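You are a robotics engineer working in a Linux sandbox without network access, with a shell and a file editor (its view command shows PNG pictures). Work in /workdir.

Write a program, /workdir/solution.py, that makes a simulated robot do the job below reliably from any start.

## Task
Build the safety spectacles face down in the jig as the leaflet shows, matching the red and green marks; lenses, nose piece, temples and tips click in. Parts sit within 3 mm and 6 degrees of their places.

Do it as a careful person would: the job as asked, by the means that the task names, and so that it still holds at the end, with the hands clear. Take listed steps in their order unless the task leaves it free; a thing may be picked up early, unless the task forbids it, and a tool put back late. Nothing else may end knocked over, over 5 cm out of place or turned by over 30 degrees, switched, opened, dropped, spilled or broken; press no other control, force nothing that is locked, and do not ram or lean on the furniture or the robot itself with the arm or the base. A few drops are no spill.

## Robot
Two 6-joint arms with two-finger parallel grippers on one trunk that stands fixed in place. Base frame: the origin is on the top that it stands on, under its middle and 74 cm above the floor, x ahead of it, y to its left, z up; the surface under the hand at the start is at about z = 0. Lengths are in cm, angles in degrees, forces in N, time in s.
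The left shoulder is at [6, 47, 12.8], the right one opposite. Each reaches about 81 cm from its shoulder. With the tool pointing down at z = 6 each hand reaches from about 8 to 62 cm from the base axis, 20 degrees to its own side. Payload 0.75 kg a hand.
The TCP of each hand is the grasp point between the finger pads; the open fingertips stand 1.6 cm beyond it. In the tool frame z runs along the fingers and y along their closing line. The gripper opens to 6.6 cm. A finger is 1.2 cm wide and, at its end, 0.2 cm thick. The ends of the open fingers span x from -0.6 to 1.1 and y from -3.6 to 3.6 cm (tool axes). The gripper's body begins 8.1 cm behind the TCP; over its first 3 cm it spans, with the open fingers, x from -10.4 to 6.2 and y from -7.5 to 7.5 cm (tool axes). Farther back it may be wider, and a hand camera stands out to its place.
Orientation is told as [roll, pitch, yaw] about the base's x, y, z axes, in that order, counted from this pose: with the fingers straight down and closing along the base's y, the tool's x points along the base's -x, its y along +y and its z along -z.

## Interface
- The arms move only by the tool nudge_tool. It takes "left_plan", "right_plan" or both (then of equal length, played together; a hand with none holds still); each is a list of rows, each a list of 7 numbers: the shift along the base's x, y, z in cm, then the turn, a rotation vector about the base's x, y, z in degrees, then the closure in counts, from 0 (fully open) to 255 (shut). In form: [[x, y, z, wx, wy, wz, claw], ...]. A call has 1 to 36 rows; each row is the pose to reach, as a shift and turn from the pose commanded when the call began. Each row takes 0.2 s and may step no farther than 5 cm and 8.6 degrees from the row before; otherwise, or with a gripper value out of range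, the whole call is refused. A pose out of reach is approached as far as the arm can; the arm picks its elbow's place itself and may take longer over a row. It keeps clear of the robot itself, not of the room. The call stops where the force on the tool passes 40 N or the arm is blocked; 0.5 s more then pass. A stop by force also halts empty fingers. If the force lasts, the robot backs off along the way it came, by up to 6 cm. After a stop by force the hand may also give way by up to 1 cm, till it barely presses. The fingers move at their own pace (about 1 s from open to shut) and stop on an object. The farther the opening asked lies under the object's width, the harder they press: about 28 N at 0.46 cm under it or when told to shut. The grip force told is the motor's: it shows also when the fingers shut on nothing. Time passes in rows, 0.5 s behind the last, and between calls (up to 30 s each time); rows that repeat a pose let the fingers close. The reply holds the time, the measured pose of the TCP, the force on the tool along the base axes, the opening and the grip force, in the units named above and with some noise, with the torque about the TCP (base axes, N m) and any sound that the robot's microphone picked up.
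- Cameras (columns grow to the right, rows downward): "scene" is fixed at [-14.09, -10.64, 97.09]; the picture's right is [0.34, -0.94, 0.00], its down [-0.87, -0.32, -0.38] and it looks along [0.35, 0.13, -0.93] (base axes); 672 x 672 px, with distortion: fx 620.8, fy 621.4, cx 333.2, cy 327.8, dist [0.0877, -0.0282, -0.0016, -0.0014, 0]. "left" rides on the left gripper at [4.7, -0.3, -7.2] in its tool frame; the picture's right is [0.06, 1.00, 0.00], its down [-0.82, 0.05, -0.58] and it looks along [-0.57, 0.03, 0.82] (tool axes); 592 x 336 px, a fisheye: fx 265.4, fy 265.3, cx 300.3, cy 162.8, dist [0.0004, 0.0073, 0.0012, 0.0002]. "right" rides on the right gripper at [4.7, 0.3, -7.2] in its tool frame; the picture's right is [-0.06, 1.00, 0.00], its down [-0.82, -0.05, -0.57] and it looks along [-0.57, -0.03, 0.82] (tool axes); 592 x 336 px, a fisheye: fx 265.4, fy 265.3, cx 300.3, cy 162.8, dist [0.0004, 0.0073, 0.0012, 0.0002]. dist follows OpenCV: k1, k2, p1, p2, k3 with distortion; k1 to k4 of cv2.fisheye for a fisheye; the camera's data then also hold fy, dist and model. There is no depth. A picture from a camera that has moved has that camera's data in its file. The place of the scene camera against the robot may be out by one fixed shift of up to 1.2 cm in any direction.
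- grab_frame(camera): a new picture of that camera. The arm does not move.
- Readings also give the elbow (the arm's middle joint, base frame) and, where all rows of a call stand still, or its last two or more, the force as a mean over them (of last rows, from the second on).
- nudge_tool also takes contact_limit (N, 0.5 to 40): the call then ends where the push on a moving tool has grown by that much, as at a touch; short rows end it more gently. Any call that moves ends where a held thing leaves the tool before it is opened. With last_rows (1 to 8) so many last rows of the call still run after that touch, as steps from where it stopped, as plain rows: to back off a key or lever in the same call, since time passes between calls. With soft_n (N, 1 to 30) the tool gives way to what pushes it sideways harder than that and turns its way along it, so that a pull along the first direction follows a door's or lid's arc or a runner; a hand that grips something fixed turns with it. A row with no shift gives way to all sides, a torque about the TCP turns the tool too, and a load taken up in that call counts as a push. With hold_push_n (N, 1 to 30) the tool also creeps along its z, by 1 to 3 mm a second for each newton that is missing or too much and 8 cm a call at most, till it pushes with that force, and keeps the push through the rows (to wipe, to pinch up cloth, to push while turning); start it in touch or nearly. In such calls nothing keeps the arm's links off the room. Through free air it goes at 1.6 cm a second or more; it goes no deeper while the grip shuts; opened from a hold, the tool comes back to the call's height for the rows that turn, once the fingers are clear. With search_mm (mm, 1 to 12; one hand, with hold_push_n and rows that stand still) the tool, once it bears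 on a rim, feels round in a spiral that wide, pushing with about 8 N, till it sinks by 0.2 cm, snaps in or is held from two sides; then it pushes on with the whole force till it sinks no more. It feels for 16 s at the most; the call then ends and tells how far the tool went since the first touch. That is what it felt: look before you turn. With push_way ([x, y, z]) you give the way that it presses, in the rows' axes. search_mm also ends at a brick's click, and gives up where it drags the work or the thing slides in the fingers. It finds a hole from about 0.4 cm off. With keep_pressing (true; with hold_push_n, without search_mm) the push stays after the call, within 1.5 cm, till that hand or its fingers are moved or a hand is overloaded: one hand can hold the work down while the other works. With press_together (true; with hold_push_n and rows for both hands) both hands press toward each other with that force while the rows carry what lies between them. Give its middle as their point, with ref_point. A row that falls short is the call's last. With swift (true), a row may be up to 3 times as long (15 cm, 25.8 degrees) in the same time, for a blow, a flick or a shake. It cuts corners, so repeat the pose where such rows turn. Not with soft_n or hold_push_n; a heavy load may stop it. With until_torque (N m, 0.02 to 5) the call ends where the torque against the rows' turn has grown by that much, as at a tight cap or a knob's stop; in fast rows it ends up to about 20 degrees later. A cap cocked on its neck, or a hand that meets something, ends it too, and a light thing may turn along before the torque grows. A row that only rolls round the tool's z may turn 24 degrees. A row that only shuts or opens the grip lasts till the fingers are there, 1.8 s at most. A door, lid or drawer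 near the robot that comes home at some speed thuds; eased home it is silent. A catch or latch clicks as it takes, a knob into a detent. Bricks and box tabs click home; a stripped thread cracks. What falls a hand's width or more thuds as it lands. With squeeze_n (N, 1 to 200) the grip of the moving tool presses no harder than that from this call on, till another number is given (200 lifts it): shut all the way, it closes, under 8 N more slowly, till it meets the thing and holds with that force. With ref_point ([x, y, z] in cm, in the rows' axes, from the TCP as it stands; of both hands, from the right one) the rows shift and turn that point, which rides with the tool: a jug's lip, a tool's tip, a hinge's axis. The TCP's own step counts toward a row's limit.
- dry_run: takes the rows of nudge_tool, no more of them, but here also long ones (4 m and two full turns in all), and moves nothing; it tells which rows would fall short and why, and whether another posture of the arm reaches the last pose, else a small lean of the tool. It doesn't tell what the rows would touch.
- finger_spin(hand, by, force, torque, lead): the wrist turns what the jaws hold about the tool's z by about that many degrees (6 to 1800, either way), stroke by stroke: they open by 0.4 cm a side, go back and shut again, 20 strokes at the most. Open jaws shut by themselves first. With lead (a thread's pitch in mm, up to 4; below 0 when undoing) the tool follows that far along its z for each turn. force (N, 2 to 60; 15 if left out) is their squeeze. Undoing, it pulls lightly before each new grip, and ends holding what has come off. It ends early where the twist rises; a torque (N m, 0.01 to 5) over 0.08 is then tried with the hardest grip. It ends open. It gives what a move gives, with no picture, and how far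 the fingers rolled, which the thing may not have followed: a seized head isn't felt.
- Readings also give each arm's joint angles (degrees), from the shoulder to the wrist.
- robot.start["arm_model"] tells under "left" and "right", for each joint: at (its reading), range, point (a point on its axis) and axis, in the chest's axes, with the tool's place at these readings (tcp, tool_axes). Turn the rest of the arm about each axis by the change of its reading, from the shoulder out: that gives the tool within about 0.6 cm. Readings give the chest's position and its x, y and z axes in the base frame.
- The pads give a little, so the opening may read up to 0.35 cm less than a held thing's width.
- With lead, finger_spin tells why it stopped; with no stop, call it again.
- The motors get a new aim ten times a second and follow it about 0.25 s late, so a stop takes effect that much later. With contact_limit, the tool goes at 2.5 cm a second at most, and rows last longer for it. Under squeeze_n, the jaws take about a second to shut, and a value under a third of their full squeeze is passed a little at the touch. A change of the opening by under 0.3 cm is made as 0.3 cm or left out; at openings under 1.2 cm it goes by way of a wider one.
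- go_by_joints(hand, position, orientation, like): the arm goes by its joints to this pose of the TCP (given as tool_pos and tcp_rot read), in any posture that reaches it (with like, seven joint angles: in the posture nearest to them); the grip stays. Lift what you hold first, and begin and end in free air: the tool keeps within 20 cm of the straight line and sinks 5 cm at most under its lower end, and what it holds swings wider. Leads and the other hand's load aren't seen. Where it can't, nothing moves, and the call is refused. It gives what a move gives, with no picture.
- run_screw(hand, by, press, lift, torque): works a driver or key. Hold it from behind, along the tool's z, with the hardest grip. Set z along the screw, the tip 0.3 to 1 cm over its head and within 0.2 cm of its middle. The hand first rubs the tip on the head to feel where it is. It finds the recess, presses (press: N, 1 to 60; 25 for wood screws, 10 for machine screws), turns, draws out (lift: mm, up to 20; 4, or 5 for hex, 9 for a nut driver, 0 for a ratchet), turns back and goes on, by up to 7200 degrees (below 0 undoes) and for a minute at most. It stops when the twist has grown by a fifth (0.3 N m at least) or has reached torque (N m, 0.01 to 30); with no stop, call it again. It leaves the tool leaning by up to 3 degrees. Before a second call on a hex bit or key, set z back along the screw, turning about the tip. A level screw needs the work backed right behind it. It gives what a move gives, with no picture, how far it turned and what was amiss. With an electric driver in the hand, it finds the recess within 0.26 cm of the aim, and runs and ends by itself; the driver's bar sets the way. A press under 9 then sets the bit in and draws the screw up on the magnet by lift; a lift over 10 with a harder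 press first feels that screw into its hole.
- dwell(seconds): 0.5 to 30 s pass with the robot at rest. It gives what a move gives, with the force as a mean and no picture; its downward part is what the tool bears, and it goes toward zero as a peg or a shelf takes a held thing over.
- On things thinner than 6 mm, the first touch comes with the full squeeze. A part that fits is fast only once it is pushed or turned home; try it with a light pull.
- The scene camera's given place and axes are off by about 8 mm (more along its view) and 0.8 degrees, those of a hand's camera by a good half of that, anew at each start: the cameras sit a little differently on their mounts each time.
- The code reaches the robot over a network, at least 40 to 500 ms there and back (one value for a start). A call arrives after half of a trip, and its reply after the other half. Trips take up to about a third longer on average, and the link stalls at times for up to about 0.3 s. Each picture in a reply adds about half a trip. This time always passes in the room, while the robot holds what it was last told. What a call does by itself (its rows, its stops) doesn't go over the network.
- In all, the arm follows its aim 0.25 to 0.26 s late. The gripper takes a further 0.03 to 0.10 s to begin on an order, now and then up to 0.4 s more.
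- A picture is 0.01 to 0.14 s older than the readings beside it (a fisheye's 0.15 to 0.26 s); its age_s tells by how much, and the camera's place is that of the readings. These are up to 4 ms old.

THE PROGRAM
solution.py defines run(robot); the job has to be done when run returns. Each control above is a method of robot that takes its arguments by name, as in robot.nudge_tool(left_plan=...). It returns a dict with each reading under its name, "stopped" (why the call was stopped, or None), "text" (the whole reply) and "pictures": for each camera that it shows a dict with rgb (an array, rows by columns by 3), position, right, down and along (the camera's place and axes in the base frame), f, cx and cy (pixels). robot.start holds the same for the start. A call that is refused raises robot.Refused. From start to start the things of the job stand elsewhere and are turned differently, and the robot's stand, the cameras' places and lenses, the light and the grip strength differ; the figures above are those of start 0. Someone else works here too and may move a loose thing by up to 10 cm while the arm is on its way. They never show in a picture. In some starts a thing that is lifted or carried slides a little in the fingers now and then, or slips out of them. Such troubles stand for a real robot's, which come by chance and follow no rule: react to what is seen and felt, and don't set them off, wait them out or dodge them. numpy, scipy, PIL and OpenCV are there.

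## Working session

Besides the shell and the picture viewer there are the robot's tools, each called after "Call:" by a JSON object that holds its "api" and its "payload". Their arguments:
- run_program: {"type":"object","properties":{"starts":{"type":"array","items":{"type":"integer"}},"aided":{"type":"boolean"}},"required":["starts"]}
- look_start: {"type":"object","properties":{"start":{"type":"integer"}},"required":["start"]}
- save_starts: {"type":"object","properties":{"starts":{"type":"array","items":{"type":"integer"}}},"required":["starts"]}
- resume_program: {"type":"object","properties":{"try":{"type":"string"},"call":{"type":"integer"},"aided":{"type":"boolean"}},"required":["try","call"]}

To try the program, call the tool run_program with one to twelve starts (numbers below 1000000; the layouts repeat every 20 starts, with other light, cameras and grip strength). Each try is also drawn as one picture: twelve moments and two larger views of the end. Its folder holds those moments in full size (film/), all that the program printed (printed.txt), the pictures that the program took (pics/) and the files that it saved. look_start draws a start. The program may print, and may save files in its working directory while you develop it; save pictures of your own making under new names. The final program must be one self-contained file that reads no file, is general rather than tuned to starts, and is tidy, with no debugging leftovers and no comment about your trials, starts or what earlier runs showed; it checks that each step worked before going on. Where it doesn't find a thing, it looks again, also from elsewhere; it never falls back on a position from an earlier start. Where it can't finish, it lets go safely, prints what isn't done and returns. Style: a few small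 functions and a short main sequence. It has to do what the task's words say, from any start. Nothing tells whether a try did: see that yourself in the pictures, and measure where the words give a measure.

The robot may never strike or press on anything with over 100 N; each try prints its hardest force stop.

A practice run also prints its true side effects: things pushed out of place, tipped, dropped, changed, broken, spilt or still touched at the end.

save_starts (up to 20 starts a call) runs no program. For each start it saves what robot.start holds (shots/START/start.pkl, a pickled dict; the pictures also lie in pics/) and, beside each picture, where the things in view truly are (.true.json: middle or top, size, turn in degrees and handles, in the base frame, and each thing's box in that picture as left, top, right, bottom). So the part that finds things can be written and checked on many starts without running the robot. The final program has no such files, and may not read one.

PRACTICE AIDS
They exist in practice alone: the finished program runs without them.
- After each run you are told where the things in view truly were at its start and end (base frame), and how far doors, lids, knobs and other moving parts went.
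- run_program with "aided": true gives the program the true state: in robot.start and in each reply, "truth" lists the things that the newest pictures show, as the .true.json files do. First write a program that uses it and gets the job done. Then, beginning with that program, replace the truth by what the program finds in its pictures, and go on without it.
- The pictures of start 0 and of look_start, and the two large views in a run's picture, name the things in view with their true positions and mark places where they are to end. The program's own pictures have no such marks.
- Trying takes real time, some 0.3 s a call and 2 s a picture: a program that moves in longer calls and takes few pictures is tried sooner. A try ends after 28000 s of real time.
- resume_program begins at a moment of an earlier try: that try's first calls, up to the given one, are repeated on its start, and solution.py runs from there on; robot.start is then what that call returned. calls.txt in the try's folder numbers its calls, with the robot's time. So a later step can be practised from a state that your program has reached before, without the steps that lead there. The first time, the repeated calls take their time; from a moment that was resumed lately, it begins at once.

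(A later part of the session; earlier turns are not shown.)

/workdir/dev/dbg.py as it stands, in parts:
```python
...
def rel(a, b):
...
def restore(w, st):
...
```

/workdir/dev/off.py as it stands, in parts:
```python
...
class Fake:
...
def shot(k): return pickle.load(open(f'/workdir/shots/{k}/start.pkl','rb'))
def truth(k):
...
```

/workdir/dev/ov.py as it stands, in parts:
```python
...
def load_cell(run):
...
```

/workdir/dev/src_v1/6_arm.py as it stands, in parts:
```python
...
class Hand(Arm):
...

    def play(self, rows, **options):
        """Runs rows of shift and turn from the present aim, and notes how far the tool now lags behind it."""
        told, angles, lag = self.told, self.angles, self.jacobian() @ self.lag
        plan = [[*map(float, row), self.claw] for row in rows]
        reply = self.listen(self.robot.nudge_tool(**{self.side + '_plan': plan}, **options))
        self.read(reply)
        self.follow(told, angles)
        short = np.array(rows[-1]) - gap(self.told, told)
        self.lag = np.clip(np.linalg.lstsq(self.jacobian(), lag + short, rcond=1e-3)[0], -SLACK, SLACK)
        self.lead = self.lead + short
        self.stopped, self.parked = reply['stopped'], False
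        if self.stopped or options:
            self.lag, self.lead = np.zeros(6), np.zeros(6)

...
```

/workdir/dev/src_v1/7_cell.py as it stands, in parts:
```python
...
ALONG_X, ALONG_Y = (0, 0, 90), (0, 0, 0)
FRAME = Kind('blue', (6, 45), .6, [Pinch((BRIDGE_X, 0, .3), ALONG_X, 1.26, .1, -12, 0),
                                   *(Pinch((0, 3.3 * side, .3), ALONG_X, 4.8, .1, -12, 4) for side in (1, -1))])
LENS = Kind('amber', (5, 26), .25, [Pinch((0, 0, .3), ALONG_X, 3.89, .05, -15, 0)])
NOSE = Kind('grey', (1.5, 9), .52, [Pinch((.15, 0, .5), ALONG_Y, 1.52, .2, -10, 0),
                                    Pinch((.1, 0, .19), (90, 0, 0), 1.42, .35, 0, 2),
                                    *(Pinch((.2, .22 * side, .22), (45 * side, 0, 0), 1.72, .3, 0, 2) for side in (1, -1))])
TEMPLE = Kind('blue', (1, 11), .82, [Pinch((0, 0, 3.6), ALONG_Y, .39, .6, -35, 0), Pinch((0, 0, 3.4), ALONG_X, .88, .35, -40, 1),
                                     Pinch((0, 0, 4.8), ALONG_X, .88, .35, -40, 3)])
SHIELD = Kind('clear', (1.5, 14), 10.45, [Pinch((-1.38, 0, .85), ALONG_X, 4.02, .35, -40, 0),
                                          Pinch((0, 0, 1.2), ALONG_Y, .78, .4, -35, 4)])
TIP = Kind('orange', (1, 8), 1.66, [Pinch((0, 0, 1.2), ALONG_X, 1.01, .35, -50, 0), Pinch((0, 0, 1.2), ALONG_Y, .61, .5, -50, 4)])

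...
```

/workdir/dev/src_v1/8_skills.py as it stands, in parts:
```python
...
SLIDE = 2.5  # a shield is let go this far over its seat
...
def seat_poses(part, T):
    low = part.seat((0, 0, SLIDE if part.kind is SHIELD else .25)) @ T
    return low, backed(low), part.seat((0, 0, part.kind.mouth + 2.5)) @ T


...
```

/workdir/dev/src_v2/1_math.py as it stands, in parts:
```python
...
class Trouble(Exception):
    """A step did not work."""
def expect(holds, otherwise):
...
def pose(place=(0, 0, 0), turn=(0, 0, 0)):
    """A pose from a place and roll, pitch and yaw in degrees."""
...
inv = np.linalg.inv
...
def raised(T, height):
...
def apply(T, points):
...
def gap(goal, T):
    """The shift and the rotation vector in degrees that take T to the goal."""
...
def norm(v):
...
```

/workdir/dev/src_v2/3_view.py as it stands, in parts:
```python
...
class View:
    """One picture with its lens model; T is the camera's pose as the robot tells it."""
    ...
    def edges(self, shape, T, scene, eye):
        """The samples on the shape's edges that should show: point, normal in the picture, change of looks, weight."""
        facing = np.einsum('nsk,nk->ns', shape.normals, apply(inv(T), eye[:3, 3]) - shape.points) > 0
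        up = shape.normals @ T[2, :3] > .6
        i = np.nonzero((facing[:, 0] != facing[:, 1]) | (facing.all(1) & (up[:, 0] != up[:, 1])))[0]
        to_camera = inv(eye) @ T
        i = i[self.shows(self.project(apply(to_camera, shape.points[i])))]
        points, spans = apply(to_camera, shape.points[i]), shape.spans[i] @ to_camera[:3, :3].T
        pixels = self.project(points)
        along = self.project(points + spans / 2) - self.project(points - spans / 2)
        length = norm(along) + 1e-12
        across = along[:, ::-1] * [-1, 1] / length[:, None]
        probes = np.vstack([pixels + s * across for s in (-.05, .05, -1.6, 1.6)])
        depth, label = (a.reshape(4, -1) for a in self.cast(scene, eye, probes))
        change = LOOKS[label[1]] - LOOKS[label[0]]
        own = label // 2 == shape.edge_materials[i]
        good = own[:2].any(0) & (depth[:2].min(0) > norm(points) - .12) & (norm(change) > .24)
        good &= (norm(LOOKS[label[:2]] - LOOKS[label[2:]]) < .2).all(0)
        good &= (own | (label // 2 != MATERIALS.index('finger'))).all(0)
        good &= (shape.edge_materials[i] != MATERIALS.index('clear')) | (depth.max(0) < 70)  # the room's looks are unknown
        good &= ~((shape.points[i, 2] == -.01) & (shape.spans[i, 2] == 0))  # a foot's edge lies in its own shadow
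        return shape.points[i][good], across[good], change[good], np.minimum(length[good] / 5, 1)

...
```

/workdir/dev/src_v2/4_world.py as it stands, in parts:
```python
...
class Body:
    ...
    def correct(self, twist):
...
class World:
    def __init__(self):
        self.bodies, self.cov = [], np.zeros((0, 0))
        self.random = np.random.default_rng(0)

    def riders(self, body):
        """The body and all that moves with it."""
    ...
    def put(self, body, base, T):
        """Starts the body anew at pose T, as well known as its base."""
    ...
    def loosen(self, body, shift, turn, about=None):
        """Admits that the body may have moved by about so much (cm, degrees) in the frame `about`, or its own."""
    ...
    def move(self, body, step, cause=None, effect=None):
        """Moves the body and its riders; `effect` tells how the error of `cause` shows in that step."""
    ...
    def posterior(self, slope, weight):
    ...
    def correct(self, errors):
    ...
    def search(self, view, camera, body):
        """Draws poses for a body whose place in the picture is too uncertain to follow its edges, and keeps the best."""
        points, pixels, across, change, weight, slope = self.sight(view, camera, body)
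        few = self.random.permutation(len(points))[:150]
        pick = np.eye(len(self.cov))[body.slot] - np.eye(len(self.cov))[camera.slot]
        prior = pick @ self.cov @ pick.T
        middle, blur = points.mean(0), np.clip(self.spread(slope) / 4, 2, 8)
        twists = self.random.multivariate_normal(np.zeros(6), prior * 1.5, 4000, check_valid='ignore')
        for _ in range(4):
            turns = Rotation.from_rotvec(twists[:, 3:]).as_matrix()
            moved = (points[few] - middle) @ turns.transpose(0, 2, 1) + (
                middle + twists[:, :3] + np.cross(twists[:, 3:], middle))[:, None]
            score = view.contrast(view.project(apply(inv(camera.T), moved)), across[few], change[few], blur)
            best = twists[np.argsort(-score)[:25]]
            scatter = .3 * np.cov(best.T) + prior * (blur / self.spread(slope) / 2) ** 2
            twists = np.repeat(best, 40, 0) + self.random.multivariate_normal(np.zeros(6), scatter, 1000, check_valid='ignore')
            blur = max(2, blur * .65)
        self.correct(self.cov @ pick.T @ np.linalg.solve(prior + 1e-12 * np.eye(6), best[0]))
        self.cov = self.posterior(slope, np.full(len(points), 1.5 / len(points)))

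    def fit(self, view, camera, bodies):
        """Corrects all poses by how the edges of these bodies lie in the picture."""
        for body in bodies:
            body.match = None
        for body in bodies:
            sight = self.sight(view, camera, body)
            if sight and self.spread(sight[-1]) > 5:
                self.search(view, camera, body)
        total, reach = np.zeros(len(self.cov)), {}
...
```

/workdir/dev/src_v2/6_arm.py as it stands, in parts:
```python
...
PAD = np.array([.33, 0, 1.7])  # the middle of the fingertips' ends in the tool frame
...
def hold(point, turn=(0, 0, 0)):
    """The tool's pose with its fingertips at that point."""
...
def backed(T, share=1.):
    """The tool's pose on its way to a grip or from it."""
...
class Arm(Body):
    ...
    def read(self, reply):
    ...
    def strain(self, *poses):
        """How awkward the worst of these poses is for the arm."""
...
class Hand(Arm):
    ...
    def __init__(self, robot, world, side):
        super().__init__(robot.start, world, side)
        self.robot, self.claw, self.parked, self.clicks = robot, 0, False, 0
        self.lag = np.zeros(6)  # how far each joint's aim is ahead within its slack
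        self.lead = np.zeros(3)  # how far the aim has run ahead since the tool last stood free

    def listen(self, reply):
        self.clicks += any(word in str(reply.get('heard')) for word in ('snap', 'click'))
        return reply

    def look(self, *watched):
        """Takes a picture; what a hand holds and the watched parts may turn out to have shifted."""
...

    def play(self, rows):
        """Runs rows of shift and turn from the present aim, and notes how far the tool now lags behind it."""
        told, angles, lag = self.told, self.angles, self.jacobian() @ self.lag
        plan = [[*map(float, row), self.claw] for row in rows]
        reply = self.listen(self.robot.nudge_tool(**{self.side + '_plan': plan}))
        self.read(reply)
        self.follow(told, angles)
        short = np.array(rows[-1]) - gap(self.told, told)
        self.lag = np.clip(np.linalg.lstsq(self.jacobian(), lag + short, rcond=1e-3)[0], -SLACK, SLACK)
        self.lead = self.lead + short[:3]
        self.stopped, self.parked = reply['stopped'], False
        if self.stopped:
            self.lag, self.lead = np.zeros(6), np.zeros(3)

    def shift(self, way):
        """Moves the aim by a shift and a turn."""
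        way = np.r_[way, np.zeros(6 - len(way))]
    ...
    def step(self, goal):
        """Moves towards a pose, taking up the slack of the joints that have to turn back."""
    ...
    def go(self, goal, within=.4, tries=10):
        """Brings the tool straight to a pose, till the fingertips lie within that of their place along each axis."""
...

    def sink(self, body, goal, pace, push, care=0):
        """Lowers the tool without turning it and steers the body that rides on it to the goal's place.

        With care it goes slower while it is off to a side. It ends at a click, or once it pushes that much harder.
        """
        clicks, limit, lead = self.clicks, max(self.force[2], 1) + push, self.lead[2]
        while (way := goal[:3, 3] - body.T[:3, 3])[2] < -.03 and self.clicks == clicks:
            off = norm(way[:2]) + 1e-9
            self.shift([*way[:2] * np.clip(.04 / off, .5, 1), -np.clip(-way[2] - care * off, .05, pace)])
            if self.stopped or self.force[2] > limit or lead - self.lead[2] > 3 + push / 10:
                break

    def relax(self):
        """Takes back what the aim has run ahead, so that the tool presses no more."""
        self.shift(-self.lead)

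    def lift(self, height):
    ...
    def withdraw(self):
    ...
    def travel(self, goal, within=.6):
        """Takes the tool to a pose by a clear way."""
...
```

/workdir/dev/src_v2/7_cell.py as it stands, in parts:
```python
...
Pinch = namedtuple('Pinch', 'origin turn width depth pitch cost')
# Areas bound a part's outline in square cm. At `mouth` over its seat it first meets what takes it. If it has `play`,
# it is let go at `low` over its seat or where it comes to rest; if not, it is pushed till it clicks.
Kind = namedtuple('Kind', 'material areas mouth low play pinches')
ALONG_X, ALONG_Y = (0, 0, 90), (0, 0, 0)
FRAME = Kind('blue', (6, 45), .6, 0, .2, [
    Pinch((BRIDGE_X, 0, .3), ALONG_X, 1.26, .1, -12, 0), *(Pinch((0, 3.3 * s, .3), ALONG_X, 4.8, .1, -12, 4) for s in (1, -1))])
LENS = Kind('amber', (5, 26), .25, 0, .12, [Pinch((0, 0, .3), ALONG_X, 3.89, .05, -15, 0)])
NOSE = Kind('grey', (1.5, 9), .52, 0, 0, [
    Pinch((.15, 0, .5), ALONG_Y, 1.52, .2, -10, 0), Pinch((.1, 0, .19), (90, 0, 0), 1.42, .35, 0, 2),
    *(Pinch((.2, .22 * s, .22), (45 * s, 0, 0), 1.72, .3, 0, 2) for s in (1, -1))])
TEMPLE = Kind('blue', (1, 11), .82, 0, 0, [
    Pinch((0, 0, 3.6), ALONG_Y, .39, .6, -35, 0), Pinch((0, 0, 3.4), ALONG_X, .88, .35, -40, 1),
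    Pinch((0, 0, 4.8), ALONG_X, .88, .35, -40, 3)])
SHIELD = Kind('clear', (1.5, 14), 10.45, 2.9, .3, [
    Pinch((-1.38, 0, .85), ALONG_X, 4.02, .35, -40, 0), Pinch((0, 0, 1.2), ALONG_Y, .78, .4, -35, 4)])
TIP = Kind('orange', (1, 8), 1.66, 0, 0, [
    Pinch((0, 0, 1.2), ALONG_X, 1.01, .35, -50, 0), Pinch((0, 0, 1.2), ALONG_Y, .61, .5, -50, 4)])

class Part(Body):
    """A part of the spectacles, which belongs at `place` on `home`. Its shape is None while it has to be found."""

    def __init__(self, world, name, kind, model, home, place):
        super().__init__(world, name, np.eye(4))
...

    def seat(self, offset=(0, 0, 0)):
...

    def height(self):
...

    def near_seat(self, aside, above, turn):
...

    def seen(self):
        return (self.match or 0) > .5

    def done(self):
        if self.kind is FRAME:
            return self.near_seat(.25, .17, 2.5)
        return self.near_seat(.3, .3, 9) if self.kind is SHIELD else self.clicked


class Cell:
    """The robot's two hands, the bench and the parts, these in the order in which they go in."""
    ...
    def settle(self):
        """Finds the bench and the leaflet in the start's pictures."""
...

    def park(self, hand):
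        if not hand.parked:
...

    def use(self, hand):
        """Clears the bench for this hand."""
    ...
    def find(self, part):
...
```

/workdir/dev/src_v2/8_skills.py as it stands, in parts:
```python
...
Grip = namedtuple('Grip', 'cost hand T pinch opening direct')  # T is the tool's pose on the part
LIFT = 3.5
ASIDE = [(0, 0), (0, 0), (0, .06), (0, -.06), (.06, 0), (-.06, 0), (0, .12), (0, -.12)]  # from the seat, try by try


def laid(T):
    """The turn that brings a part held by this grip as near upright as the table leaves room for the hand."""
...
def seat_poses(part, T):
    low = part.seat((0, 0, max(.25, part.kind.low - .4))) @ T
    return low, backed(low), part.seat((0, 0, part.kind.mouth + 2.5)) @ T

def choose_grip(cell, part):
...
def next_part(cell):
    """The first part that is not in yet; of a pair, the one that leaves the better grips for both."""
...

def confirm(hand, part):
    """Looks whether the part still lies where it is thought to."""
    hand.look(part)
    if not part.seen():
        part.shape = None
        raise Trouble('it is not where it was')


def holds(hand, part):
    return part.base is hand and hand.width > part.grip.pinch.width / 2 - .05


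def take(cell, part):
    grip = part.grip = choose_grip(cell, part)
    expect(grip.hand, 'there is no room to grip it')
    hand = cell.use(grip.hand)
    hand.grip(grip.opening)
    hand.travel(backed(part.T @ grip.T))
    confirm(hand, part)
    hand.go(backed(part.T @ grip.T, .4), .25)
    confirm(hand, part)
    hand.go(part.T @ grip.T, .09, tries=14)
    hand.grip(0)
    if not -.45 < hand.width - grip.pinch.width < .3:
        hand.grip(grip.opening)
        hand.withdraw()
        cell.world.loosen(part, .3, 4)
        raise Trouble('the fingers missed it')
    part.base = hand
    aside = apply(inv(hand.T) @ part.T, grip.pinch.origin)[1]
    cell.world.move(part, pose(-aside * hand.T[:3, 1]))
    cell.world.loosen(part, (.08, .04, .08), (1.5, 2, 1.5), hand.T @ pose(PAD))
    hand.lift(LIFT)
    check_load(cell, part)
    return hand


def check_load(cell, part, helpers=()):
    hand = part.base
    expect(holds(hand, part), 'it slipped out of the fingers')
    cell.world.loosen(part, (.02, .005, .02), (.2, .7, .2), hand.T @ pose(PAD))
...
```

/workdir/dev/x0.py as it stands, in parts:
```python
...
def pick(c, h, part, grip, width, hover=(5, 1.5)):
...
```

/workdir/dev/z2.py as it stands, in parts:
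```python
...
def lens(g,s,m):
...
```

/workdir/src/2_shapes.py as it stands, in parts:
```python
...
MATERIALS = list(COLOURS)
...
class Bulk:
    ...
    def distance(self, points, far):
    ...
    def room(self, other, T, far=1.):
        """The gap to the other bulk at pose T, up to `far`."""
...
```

View /tmp/a.png

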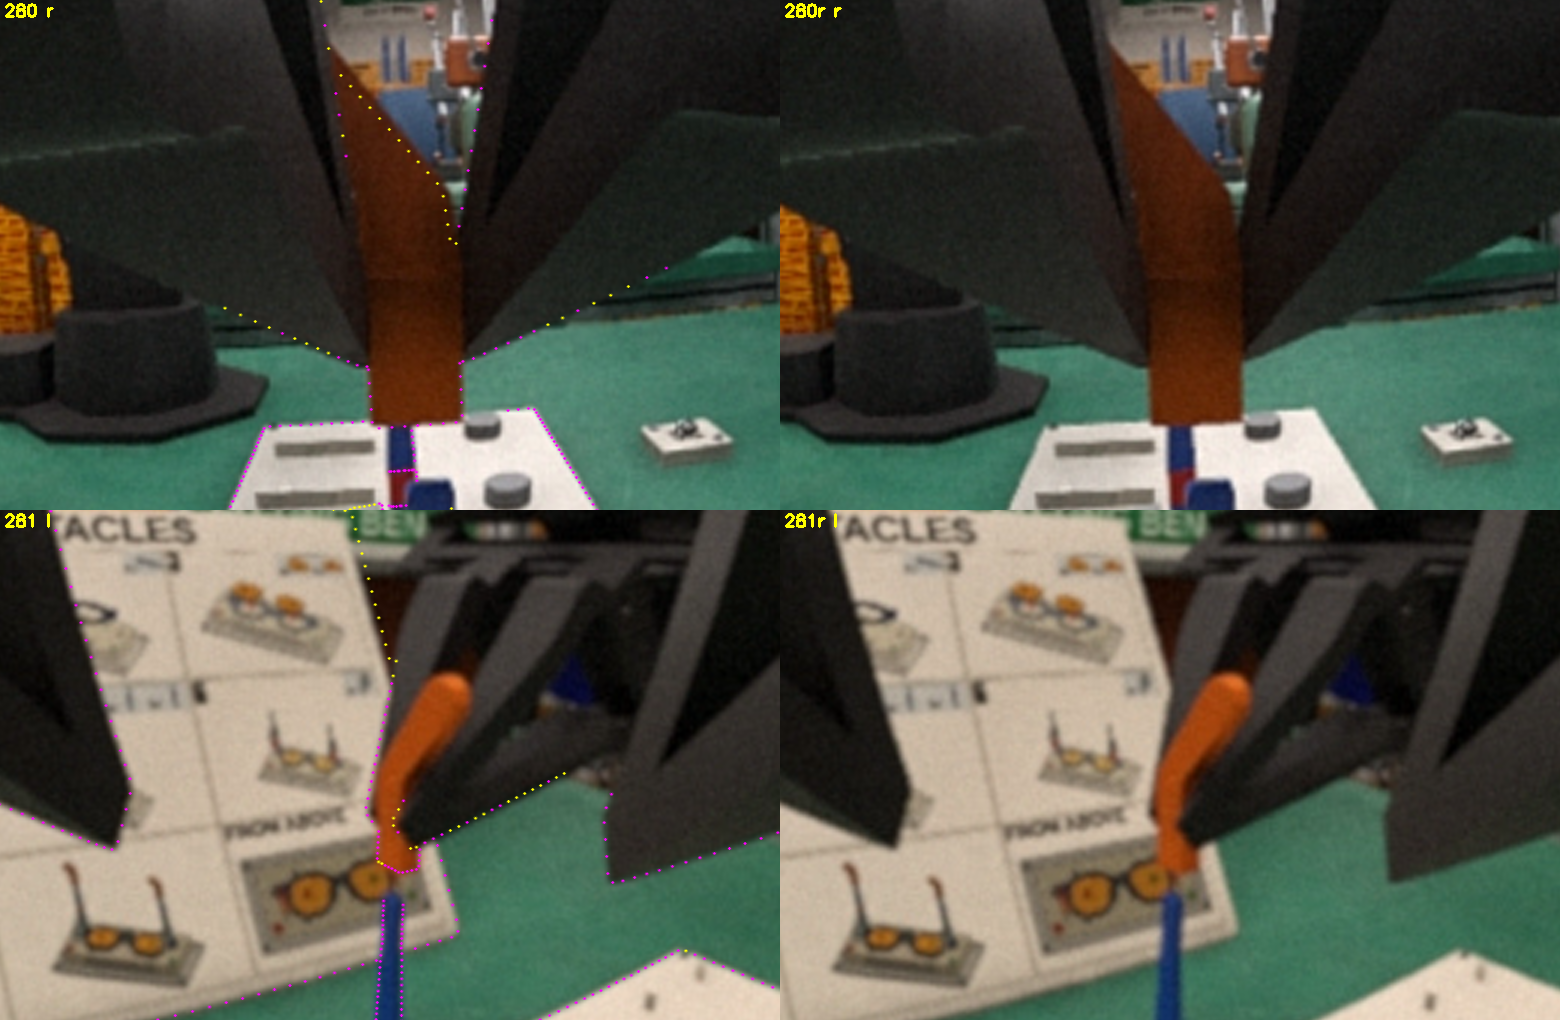

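```bash
cd /workdir; python - <<'E'
p='/workdir/src/3_view.py'; s=open(p).read()
s=s.replace("good &= (own | (label // 2 != MATERIALS.index('finger'))).all(0)","good &= (own | (label // 2 != MATERIALS.index('finger')) | (depth > norm(points) + .6)).all(0)")
open(p,'w').write(s)
E
python dev/c2.py 029_start11 redtip,263,264 gretip,272,273 gretip,276,277 gretip,280,281 gretip,284,285; grep -n "look" runs/029_start11/log.txt | awk '$2>=1040 && $2<=1620' | grep -A1 -B0 "look [0-9]* [rl]" | awk '{print $2,$5,$6,$0}' | grep -o "^[0-9]* [0-9]* [rl]\||[a-z]* moved" | paste -sd' ' | sed 's/ moved//g; s/|fra//g' | fold -w 220 | head -8
```

```text
redtip old [-0.1   0.03  2.62  2.15  2.15 -0.27] tilt 3.4 new [-0.15  0.08  2.61  3.    5.    0.49] tilt 6.5 m 0.90 (err [-0.06 -0.07  0.04] tilt 6 yaw -86.0 z 18.1)
gretip old [ 0.   -0.04  2.68 -0.18  0.   -0.52] tilt 0.6 new [-0.05 -0.05  2.67 -3.65  2.08  0.57] tilt 4.7 m 0.89 (err [0.   0.03 0.06] tilt 5 yaw -90.0 z 18.1)
gretip old [-0.06 -0.06  2.68  0.08 -0.51 -0.38] tilt 0.1 new [-0.1  -0.05  2.68 -2.75  1.45 -1.08] tilt 3.5 m 0.95 (err [0.03 0.   0.06] tilt 4 yaw -90.0 z 18.1)
gretip old [-0.1  -0.01  2.53  1.16 -0.39  0.32] tilt 1.0 new [ -0.14  -0.01   2.47 -13.4    2.    -7.79] tilt 13.8 m 0.36 (err [ 0.1   0.69 -0.11] tilt 4 yaw -88.0 z 18.0)
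gretip old [-0.01 -0.12  2.65  0.15 -0.2  -0.54] tilt 0.2 new [-0.07 -0.13  2.62 -2.74  1.94 -0.44] tilt 3.8 m 0.98 (err [-0.03  0.02  0.01] tilt 5 yaw -89.0 z 18.1)
 |nospie |nospie |nospie  |nospie  |nospie  |nospie  |nospie  |nospie  |nospie  |nospie  |nospie    |redtem |redtem |redtem  |redtem  |redtem  |redtem  |redtem  |redtem  |redtem  |redtem  |redtem  |redtem  |redtem  |redt
em  |redtem  |redtem  |redtem  |redtem  |redtem  |redtem  |redtem  |redtem  |redtem  |redtem  |redtem  |redtem  |redtem  |redtem  |redtem  |redtem  |redtem   
```

```bash
cd /workdir; cat > dev/c3.py <<'E'
exec(open('/workdir/dev/ov.py').read().split("if __name__")[0])
c,S=load_cell('029_start11'); part=c.parts[-1]
_s=World.search
def se(w,v,cam,b): _s(w,v,cam,b); print('  search',b.name,rel(part.seat(),part))
World.search=se
for seed in range(3):
    c.world.random=np.random.default_rng(seed)
    D=restore(c.world,S[281][4]); c.world.loosen(part,.1,3); c.world.loosen(part.home,.05,.7)
    for k in (280,281):
        v=View(S[k][0]); c.world.fit(v,D[S[k][1]],[b for b in c.world.bodies if b.shape and b.tracked]); print(k,rel(part.seat(),part),part.match)
E
python dev/c3.py
```

```text
  search green side ear tip [-0.11  0.36  2.4  -3.03  3.15  0.78]
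280 [-0.15  0.34  2.41 -1.46  3.17  1.28] 0.830065777173869
281 [-0.16  0.24  2.47  1.78  2.49  1.52] 0.6875079591226093
  search green side ear tip [-0.17  0.12  2.45 -8.93  4.08  5.49]
280 [-0.16  0.12  2.45 -7.61  3.27  3.74] 0.9691354466852686
281 [-0.17  0.02  2.51 -2.98  1.85  4.22] 0.9186612575865047
  search green side ear tip [-0.1   0.43  2.39 -0.69  3.58 -0.17]
280 [-0.13  0.42  2.39 -0.47  3.32 -0.97] 0.745908562310006
281 [-0.14  0.34  2.44  3.56  2.74  0.36] 0.5961510101237755
```

```bash
cd /workdir; python - <<'E'
p='/workdir/src/4_world.py'; s=open(p).read()
old=s[s.index("        self.correct(self.cov @ pick.T @ np.linalg.solve(prior"):s.index("    def fit(")]
new='''        weight = np.full(len(points), 2 / len(points))
        self.cov = self.posterior(slope, weight)
        self.correct(self.cov @ (slope.T * weight) @ slope[:, body.slot] @ best[0])

'''
s=s.replace(old,new).replace("is too uncertain to follow its edges, and keeps the best.","is too uncertain to follow its edges, and heeds the best.")
open(p,'w').write(s)
E
python dev/c3.py; cat > dev/s1.py <<'E'
exec(open('/workdir/dev/off.py').read())
for k in range(20):
    c=Cell(Fake(shot(k))); c.settle(); TR=truth(k); j=[t for n,t in TR.items() if 'jig' in n][0]; l=[t for n,t in TR.items() if 'leaflet' in n]
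    print(k,c.bench.T[:2,3]-j['centre'][:2],'%.2f'%c.bench.match, l and c.leaflet.T[:2,3]-l[0]['centre'][:2],end=' | ' if k%2==0 else '\n')
E
python dev/s1.py
```

```text
  search green side ear tip [-0.1   0.01  2.54  1.31  0.84  0.36]
280 [-0.16  0.02  2.53  1.55  1.4   0.06] 1.0
281 [-0.16 -0.    2.54 -1.28  1.51 -0.57] 0.9491743262435316
  search green side ear tip [-0.12 -0.01  2.55  1.11  1.94  0.39]
280 [-0.16  0.01  2.53  1.14  1.48  0.07] 1.0
281 [-0.16 -0.01  2.54 -1.35  1.6  -0.52] 0.9491830914557953
  search green side ear tip [-0.09  0.01  2.54  1.41  1.05  0.37]
280 [-0.16  0.02  2.53  1.49  1.42  0.04] 1.0
281 [-0.16 -0.    2.54 -1.24  1.53 -0.61] 0.9491804100124849Traceback (most recent call last):
  File "/workdir/dev/s1.py", line 3, in <module>
    c=Cell(Fake(shot(k))); c.settle(); TR=truth(k); j=[t for n,t in TR.items() if 'jig' in n][0]; l=[t for n,t in TR.items() if 'leaflet' in n]
                                                      ~~~~~~~~~~~~~~~~~~~~~~~~~~~~~~~~~~~~~~~^^^
IndexError: list index out of range
```

```bash
cd /workdir; python - <<'E'
exec(open('/workdir/dev/off.py').read())
for n,t in truth(0).items(): print(n,t['centre'] if 'centre' in t else t)
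E
cat dev/g1.py | head -20
```

```text
frame front [22.5, 27.0, 3.0]
side shield [22.1, -15.5, 3.2]
red-dot lens [32.0, 32.0, 2.8]
red-band temple [31.0, -15.5, 6.2]
ear tip [29.9, -25.5, 4.0]
green-dot lens [32.2, 22.0, 2.8]
green-band temple [31.0, -20.5, 6.2]
nose piece [30.6, -38.3, 0.8]
leaflet [51.0, -10.6, 13.3]
steel test ball [44.0, 29.0, 1.2]
exec(open('/workdir/dev/off.py').read())
k=int(sys.argv[1]); c=Cell(Fake(shot(k))); c.settle()
print(shot(k)['arm_model']['left']['range'])
for p in c.parts:
    if p.name==sys.argv[2]: break
    p.shape=p.model; c.world.move(p,p.seat()@inv(p.T)); p.base=p.home
others, own = c.world.obstacles(p), Bulk([(p.shape,np.eye(4))])
for pinch,flip,h in product(p.kind.pinches,(0,180),c.hands):
  for pitch in range(-60,-15,10):
    T = pose(pinch.origin, pinch.turn) @ hold((0, 0, 0), (0, pitch, flip)) @ pose((0, 0, pinch.depth))
    P=[p.T@T,p.T@T@BACK,raised(p.T@T,LIFT),*seat_poses(p,T)]
    print(pinch.turn[2]+flip,h.side[0],pitch,''.join('+' if h.posture(x,1.5) is not None else 'o' if h.posture(x,0) is not None else '-' for x in P),''.join('+' if h.clears(others,x,pinch.width+.7) else '-' for x in P),h.clears(own,T,pinch.width+.3),end=' | ')
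  print()
```

```bash
cd /workdir; cat > dev/s1.py <<'E'
exec(open('/workdir/dev/off.py').read())
for k in range(20):
    c=Cell(Fake(shot(k))); c.settle(); TR=truth(k); t=TR['red-band temple']; l=TR['leaflet']
    print(k,c.bench.T[:2,3]+(4.97,-17.52)-t['centre'][:2],'%.2f'%c.bench.match, apply(c.leaflet.T,(8,0,13))[:2]-l['centre'][:2],end=' | ' if k%2==0 else '\n')
E
python dev/s1.py
```

```text
0 [-0.34 -0.07] 0.98 [-2.1   0.16] | 1 [0.03 0.2 ] 0.98 [-2.2   0.04]
2 [-0.39  0.1 ] 0.97 [-2.13 -0.13] | 3 [-0.08 -0.23] 0.98 [-2.32  0.21]
4 [ 0.1  -0.36] 0.98 [-2.5  0.3] | 5 [0.53 0.33] 1.00 [-1.36  0.66]
6 [0.4  0.56] 0.97 [-1.25  0.68] | 7 [-0.03 -0.08] 0.96 [-1.82 -0.48]
8 [-0.3   0.02] 0.98 [-2.65  0.59] | 9 [ 0.85 -0.22] 0.98 [-0.99  3.93]
10 [-0.2   0.03] 0.98 [-2.01 -0.23] | 11 [-0.44  0.42] 0.98 [-2.31 -0.18]
12 [-0.03  0.02] 0.98 [-1.65  0.65] | 13 [-0.48 -0.08] 0.99 [-2.12  0.24]Traceback (most recent call last):
  File "/workdir/dev/s1.py", line 4, in <module>
    print(k,c.bench.T[:2,3]+(4.97,-17.52)-t['centre'][:2],'%.2f'%c.bench.match, apply(c.leaflet.T,(8,0,13))[:2]-l['centre'][:2],end=' | ' if k%2==0 else '\n')
                                                          ~~~~~~^~~~~~~~~~~~~~
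TypeError: must be real number, not NoneType
```

```bash
cd /workdir; sed -i "s/'%.2f'%c.bench.match/c.bench.match and round(c.bench.match,2)/; s/range(20)/map(int,sys.argv[1:])/" dev/s1.py; python dev/s1.py 14 15 16 17 18 19 9 9
```

```text
14 [-0.53 -0.65] None [-1.76  0.34] | 15 [-0.69  0.01] 0.97 [-2.45  0.39]
16 [ 0.3  -0.33] 0.98 [-1.12 -0.4 ] | 17 [ 0.07 -0.2 ] 0.99 [-1.29 -0.28]
18 [-0.34 -0.21] 0.99 [-2.12 -0.08] | 19 [-0.33 -0.67] 0.98 [-2.14 -0.34]
9 [ 0.85 -0.22] 0.98 [-0.99  3.93]
9 [ 0.85 -0.22] 0.98 [-0.99  3.93]
```

```bash
cd /workdir; python - <<'E'
p='src/6_arm.py'; s=open(p).read()
def rep(a,b):
    global s
    assert a in s, a
    s=s.replace(a,b)
rep("self.robot, self.claw, self.parked, self.clicks = robot, 0, False, 0","self.robot, self.claw, self.parked = robot, 0, False")
rep("self.clicks += any(word in str(reply.get('heard')) for word in ('snap', 'click'))","self.world.clicked |= any(word in str(reply.get('heard')) for word in ('snap', 'click'))")
rep("def play(self, rows):","def play(self, rows, **options):")
rep("self.robot.nudge_tool(**{self.side + '_plan': plan}))","self.robot.nudge_tool(**{self.side + '_plan': plan}, **options))")
rep("""            self.lag, self.lead = np.zeros(6), np.zeros(3)

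""","""            self.lag, self.lead = np.zeros(6), np.zeros(3)
            expect('left the tool' not in self.stopped, 'it slipped out of the fingers')

""")
old=s[s.index("    def sink("):s.index("    def relax(")]
rep(old,'''    def sink(self, body, goal, pace, push, give=3., care=0):
        """Lowers the tool without turning it and steers the body that rides on it to the goal's place.

        With care it goes slower while it is off to a side. It ends at a click, once it pushes that much harder,
        or once the aim has run ahead by `give`.
        """
        limit, lead = max(self.force[2], 1) + push, self.lead[2]
        while (way := goal[:3, 3] - body.T[:3, 3])[2] < -.03 and not self.world.clicked:
            off = norm(way[:2]) + 1e-9
            self.shift([*way[:2] * np.clip(.04 / off, .5, 1), -np.clip(-way[2] - care * off, .05, pace)])
            if self.stopped or self.force[2] > limit or lead - self.lead[2] > give:
                break

    def feel(self):
        """Lets the robot feel round for the hole under what it holds, and push it in."""
        self.play([np.zeros(6)] * 5, hold_push_n=15, push_way=[0, 0, -1], search_mm=2.5)

''')
open(p,'w').write(s)

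p='src/4_world.py'; s=open(p).read()
rep("        self.random = np.random.default_rng(0)\n","        self.random = np.random.default_rng(0)\n        self.clicked = False  # whether a click has been heard since work on the present part began\n")
open(p,'w').write(s)

p='src/7_cell.py'; s=open(p).read()
old=s[s.index("# Areas bound"):s.index("ALONG_X, ALONG_Y")]
rep(old,'''# Areas bound a part's outline in square cm. At `mouth` over its seat it first meets what takes it.
Kind = namedtuple('Kind', 'material areas mouth pinches')
''')
rep("(6, 45), .6, 0, .2, [","(6, 45), .6, [")
rep("(5, 26), .25, 0, .12, [","(5, 26), .25, [")
rep("(1.5, 9), .52, 0, 0, [","(1.5, 9), .52, [")
rep("(1, 11), .82, 0, 0, [","(1, 11), .82, [")
rep("(1.5, 14), 10.45, 2.9, .3, [","(1.5, 14), 10.45, [")
rep("(1, 8), 1.66, 0, 0, [","(1, 8), 1.66, [")
rep("""    def park(self, hand):""",'''    def nudged(self):
        """Admits that the frame may have shifted between its pins."""
        self.world.loosen(self.frame, (.04, .04, .005), (.03, .05, .3))

    def level(self):
        """A frame that is between the pins lies flat on the jig."""
        world, frame = self.world, self.frame
        x, y, *_, yaw = gap(frame.T, frame.seat())
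        world.move(frame, pose((x, y, 0)) @ frame.seat() @ pose(turn=(0, 0, yaw)) @ inv(frame.T))
        for part in world.riders(frame):
            world.loosen(world.put(part, part.base, part.T), .02, .1 if part is frame else 1)
        self.nudged()

    def park(self, hand):''')
open(p,'w').write(s)

p='src/8_skills.py'; s=open(p).read()
rep("LIFT = 3.5\n","LIFT = 3.5\nSLIDE = 2.5  # how far a shield is left to slide by itself\n")
rep("low = part.seat((0, 0, max(.25, part.kind.low - .4))) @ T","low = part.seat((0, 0, SLIDE if part.kind is SHIELD else .25)) @ T")
s=s[:s.index("def confirm(")]+'''def confirm(hand, part):
    """Looks whether the part still lies where it is thought to."""
    hand.look(part)
    if not part.seen():
        part.shape = None
        raise Trouble('it is not where it was')


def holds(hand, part):
    return part.base is hand and hand.width > part.grip.pinch.width / 2 - .05


def take(cell, part):
    grip = part.grip = choose_grip(cell, part)
    expect(grip.hand, 'there is no room to grip it')
    hand = cell.use(grip.hand)
    hand.grip(grip.opening)
    hand.travel(backed(part.T @ grip.T))
    confirm(hand, part)
    expect(not part.done(), 'it is in its seat after all')
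    hand.go(backed(part.T @ grip.T, .4), .25)
    confirm(hand, part)
    hand.go(part.T @ grip.T, .09, tries=14)
    hand.grip(0)
    if not -.45 < hand.width - grip.pinch.width < .3:
        hand.grip(grip.opening)
        hand.withdraw()
        cell.world.loosen(part, .3, 4)
        raise Trouble('the fingers missed it')
    part.base = hand
    aside = apply(inv(hand.T) @ part.T, grip.pinch.origin)[1]
    cell.world.move(part, pose(-aside * hand.T[:3, 1]))
    cell.world.loosen(part, (.08, .04, .08), (2, 3, 2), hand.T @ pose(PAD))
    hand.lift(LIFT)
    check_load(cell, part)


def check_load(cell, part, helpers=()):
    hand = part.base
    expect(holds(hand, part), 'it slipped out of the fingers')
    cell.world.loosen(part, (.02, .005, .02), (.2, 1, .2), hand.T @ pose(PAD))
    for onlooker in (hand, *helpers):
        onlooker.look(*part.supports())


def carried(part, offset):
    """The tool's pose that brings the part that far from its seat."""
    return part.seat(offset) @ inv(part.T) @ part.base.T


def hover(cell, part, aside, helpers):
    """Brings the part just over the mouth of its seat, from above, so that the joints' slack is taken up."""
    hand, mouth = part.base, part.kind.mouth
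    hand.go(carried(part, (*aside, mouth + 2.5)), .3)
    check_load(cell, part, helpers)
    hand.step(carried(part, (*aside, mouth + 2.1)))
    hand.sink(part, part.seat((*aside, mouth + 1.5)), .25, 10)
    if norm(gap(part.seat(), part.T)[3:]) > .7:
        hand.step(carried(part, (*aside, min(part.height() - .2, mouth + 1.3))))
    hand.sink(part, part.seat((*aside, mouth + .9)), .25, 10)
    check_load(cell, part, helpers)
    hand.sink(part, part.seat((*aside, mouth + .25)), .2, 10, care=8)
    hand.lead = np.zeros(3)


def lay(hand, part, aside):
    """Lowers the frame or a lens till it barely touches; True if it will drop into place from there."""
    hand.sink(part, part.seat((*aside, .3 if part.kind is LENS else 0)), .12, 3, give=.25)
    return part.near_seat(.25, part.kind.mouth + .25, 5)


def thread(hand, part, aside):
    """Slides a shield down its temple; True if it will slide on from there."""
    if engage(hand, part, aside, give=1):
        hand.sink(part, part.seat((*aside, SLIDE)), .55, 4)
    return part.near_seat(.4, SLIDE + 2, 8)


def plug(hand, part, aside):
    """Pushes a part in till it clicks; a tip's temple would give way to feeling round."""
    if not engage(hand, part, aside, give=1 if part.kind is TIP else .35) and part.kind is not TIP:
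        hand.relax()
        hand.feel()
    if part.height() < part.kind.mouth - .17:
        hand.sink(part, part.seat((*aside, -.5)), .25, 28, give=6)
    return hand.world.clicked


def engage(hand, part, aside, give):
    hand.sink(part, part.seat((*aside, part.kind.mouth - .4)), .15, 4.5, give)
    return hand.world.clicked or part.height() < part.kind.mouth - .17


def back_out(cell, part):
    hand = part.base
    hand.lift(max(1, part.kind.mouth + 2.5 - part.height()))
    cell.world.loosen(part, (.05, .01, .05), (.5, 2, .5), hand.T @ pose(PAD))


def insert(cell, part):
    """Tries the part in its seat, each time a little farther from where that is seen to be, and lets it go there."""
    hand, mouth = part.base, part.kind.mouth
    enter = {FRAME: lay, LENS: lay, SHIELD: thread}.get(part.kind, plug)
    cell.use(hand).travel(carried(part, (0, 0, mouth + 2.7)))
    helpers = cell.helpers(hand, part.seat((0, 0, mouth + .5))[:3, 3])
    for aside in ASIDE:
        hover(cell, part, aside, helpers)
        inside = enter(hand, part, aside)
        hand.relax()
        if part is not cell.frame:
            cell.nudged()
        if inside or cell.world.clicked:
            return leave(cell, part, helpers)
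        back_out(cell, part)
    raise Trouble('it does not go in')


def let_go(part, base):
    hand, part.base = part.base, base
    hand.grip(part.grip.opening)
    hand.withdraw()


def leave(cell, part, helpers):
    """Lets go of a part in or over its seat, and looks where it has come to rest."""
    hand = part.base
    let_go(part, part.home)
    cell.world.move(part, part.seat() @ inv(part.T))
    for rider in cell.world.riders(part):
        cell.world.loosen(cell.world.put(rider, rider.base, rider.T), .03, 1)
    if not cell.world.clicked:
        cell.world.loosen(part, (.08, .08, .1), 1)
    inspect(cell, part, (hand, *helpers))


def inspect(cell, part, onlookers):
    """A part that has not clicked and does not show at its seat counts as lost."""
    matches = []
    for onlooker in onlookers:
        onlooker.look(*part.supports(), *[part] * (not cell.world.clicked))
        matches.append(part.seen())
    if not cell.world.clicked and not any(matches):
        part.shape = None


def press(cell, lens):
    """Pushes a lens home with the shut fingertips, drawing it to the middle of its rim as they bear on it."""
    hand = lens.grip.hand
    touch = hold((0, 0, .44), (0, 0, np.degrees(np.arctan2(*-hand.T[1::-1, 0]))))
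    spot = pose(lens.T[:3, 3]) @ touch
    hand.grip(0)
    hand.go(raised(spot, 2), .3)
    hand.step(raised(spot, 1.4))
    hand.sink(hand, raised(spot, .3), .25, 10)
    hand.lead = np.zeros(3)
    hand.sink(hand, raised(spot, -.8), .2, 3)
    hand.sink(hand, raised(lens.seat() @ touch, -.8), .3, 25, give=6, care=5)
    hand.relax()
    hand.lift(3)
    if cell.world.clicked:
        cell.world.put(lens, lens.home, lens.seat())
    cell.world.loosen(lens, *((.03, 1) if cell.world.clicked else (.2, 3)))
    cell.nudged()
    inspect(cell, lens, [hand])


def set_down(cell, part):
    """Lays the part on a free place of the table, as near upright as the hand can."""
    hand = part.base
    T = inv(part.T) @ hand.T
    tilt = np.eye(4)
    tilt[:3, :3] = laid(T).as_matrix()
    tilt = raised(tilt, -apply(tilt, part.model.wire)[:, 2].min())
    obstacles, bulk, choices = cell.world.obstacles(hand), hand.bulk(part.grip.opening), []
    for x, y in product(range(12, 44, 3), range(-40, 41, 4)):
        if obstacles.distance(np.array([(x, y, .5)]), 1) > 0 and obstacles.distance(np.array([(x, y, 5.)]), 6) > 4.9:
            for yaw in range(-180, 180, 30):
                goal = pose((x, y, 0), (0, 0, yaw)) @ tilt
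                cost = hand.strain(goal @ T, raised(goal @ T, 3)) + norm(goal[:3, 3] - cell.bench.T[:3, 3]) / 10 + abs(yaw) / 45
                choices.append((cost, goal))
    goal = next((goal for cost, goal in sorted(choices, key=lambda choice: choice[0])
                 if cost < np.inf and obstacles.room(bulk, raised(goal @ T, 2.5), 3) > 2.2), None)
    expect(goal is not None, 'there is no free place to lay it down')
    hand.travel(raised(goal @ T, 2.5))
    hand.look()
    hand.step(raised(goal @ T, 1.5))
    hand.sink(hand, raised(goal @ T, .6), .3, 10)
    hand.lead = np.zeros(3)
    hand.sink(hand, raised(goal @ T, -1), .2, 4.5, give=.5)
    hand.relax()
    let_go(part, None)
    part.shape = None


def mount(cell, part):
    """Brings one part from wherever it is into its seat, or at least into a better position for that."""
    cell.world.clicked = False
    if not part.shape:
        cell.find(part)
    if part.base in cell.hands or not (part.done() or part.kind is LENS and part.near_seat(.2, .25, 5)):
        if part.base not in cell.hands:
            take(cell, part)
        if not part.grip.direct:
            return set_down(cell, part)
        insert(cell, part)
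    if part.kind is LENS and not cell.world.clicked and part.near_seat(.8, .6, 10):
        press(cell, part)
    part.clicked = cell.world.clicked
    expect(part.done(), 'it is not in its seat')
    if part is cell.frame:
        cell.level()


def recover(cell, part):
    """After a trouble the hand gets clear of the seat; what has left it lies there or has to be found again."""
    hand = part.base
    if hand in cell.hands:
        hand.grip(0)
        at_seat = part.near_seat(.6, part.kind.mouth + .5, 15)
        if cell.world.clicked or at_seat and not holds(hand, part):
            leave(cell, part, ())
        elif at_seat:
            back_out(cell, part)
        elif not holds(hand, part):
            part.base = part.shape = None
            hand.lift(3)
    part.clicked = cell.world.clicked


def attempt(cell, step, thing):
    """Runs a step; True unless it met with trouble."""
    try:
        step(cell, thing)
        return True
    except (Trouble, cell.robot.Refused) as trouble:
        print(f'{thing.name}: {trouble}')
        return False


def run(robot):
    cell = Cell(robot)
    cell.settle()
    tries = dict.fromkeys(cell.parts, 0)
    while (part := next_part(cell)) and tries[part] < TRIES:
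        tries[part] += 1
        if not attempt(cell, mount, part):
            attempt(cell, recover, part)
    if part and part.base in cell.hands:
        attempt(cell, set_down, part)
    for hand in cell.hands:
        attempt(cell, Cell.park, hand)
    missing = [part.name for part in cell.parts if not part.done()]
    print('Not done: ' + ', '.join(missing) if missing else 'The spectacles are built.')
'''
rep("LIFT = 3.5\n","TRIES = 4\nLIFT = 3.5\n")
open(p,'w').write(s)

p='src/7_cell.py'; s=open(p).read()
rep("    def seen(self):",'''    def supports(self):
        """The parts that it is built on."""
        return [*self.home.supports(), self.home] if isinstance(self.home, Part) else []

    def seen(self):''')
rep("""        if self.kind is FRAME:
            return self.near_seat(.25, .17, 2.5)
        return self.near_seat(.3, .3, 9) if self.kind is SHIELD else self.clicked
""","""        if self.kind is FRAME or self.kind is SHIELD:
            return not isinstance(self.base, Hand) and self.near_seat(*((.25, .17, 2.5) if self.kind is FRAME else (.3, .3, 9)))
        return self.clicked
""")
import re
# pinches as tuples so that kinds can serve as keys
a=s.index("FRAME = Kind("); b=s.index("class Part(")
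t=s[a:b].replace(", [\n",", (\n").replace("])\n",",))\n").replace(".25, [Pinch",".25, (Pinch")
s=s[:a]+t+s[b:]
open(p,'w').write(s)
print(t)
E
```

```text
FRAME = Kind('blue', (6, 45), .6, (
    Pinch((BRIDGE_X, 0, .3), ALONG_X, 1.26, .1, -12, 0), *(Pinch((0, 3.3 * s, .3), ALONG_X, 4.8, .1, -12, 4) for s in (1, -1)),))
LENS = Kind('amber', (5, 26), .25, (Pinch((0, 0, .3), ALONG_X, 3.89, .05, -15, 0),))
NOSE = Kind('grey', (1.5, 9), .52, (
    Pinch((.15, 0, .5), ALONG_Y, 1.52, .2, -10, 0), Pinch((.1, 0, .19), (90, 0, 0), 1.42, .35, 0, 2),
    *(Pinch((.2, .22 * s, .22), (45 * s, 0, 0), 1.72, .3, 0, 2) for s in (1, -1)),))
TEMPLE = Kind('blue', (1, 11), .82, (
    Pinch((0, 0, 3.6), ALONG_Y, .39, .6, -35, 0), Pinch((0, 0, 3.4), ALONG_X, .88, .35, -40, 1),
    Pinch((0, 0, 4.8), ALONG_X, .88, .35, -40, 3),))
SHIELD = Kind('clear', (1.5, 14), 10.45, (
    Pinch((-1.38, 0, .85), ALONG_X, 4.02, .35, -40, 0), Pinch((0, 0, 1.2), ALONG_Y, .78, .4, -35, 4),))
TIP = Kind('orange', (1, 8), 1.66, (
    Pinch((0, 0, 1.2), ALONG_X, 1.01, .35, -50, 0), Pinch((0, 0, 1.2), ALONG_Y, .61, .5, -50, 4),))
```

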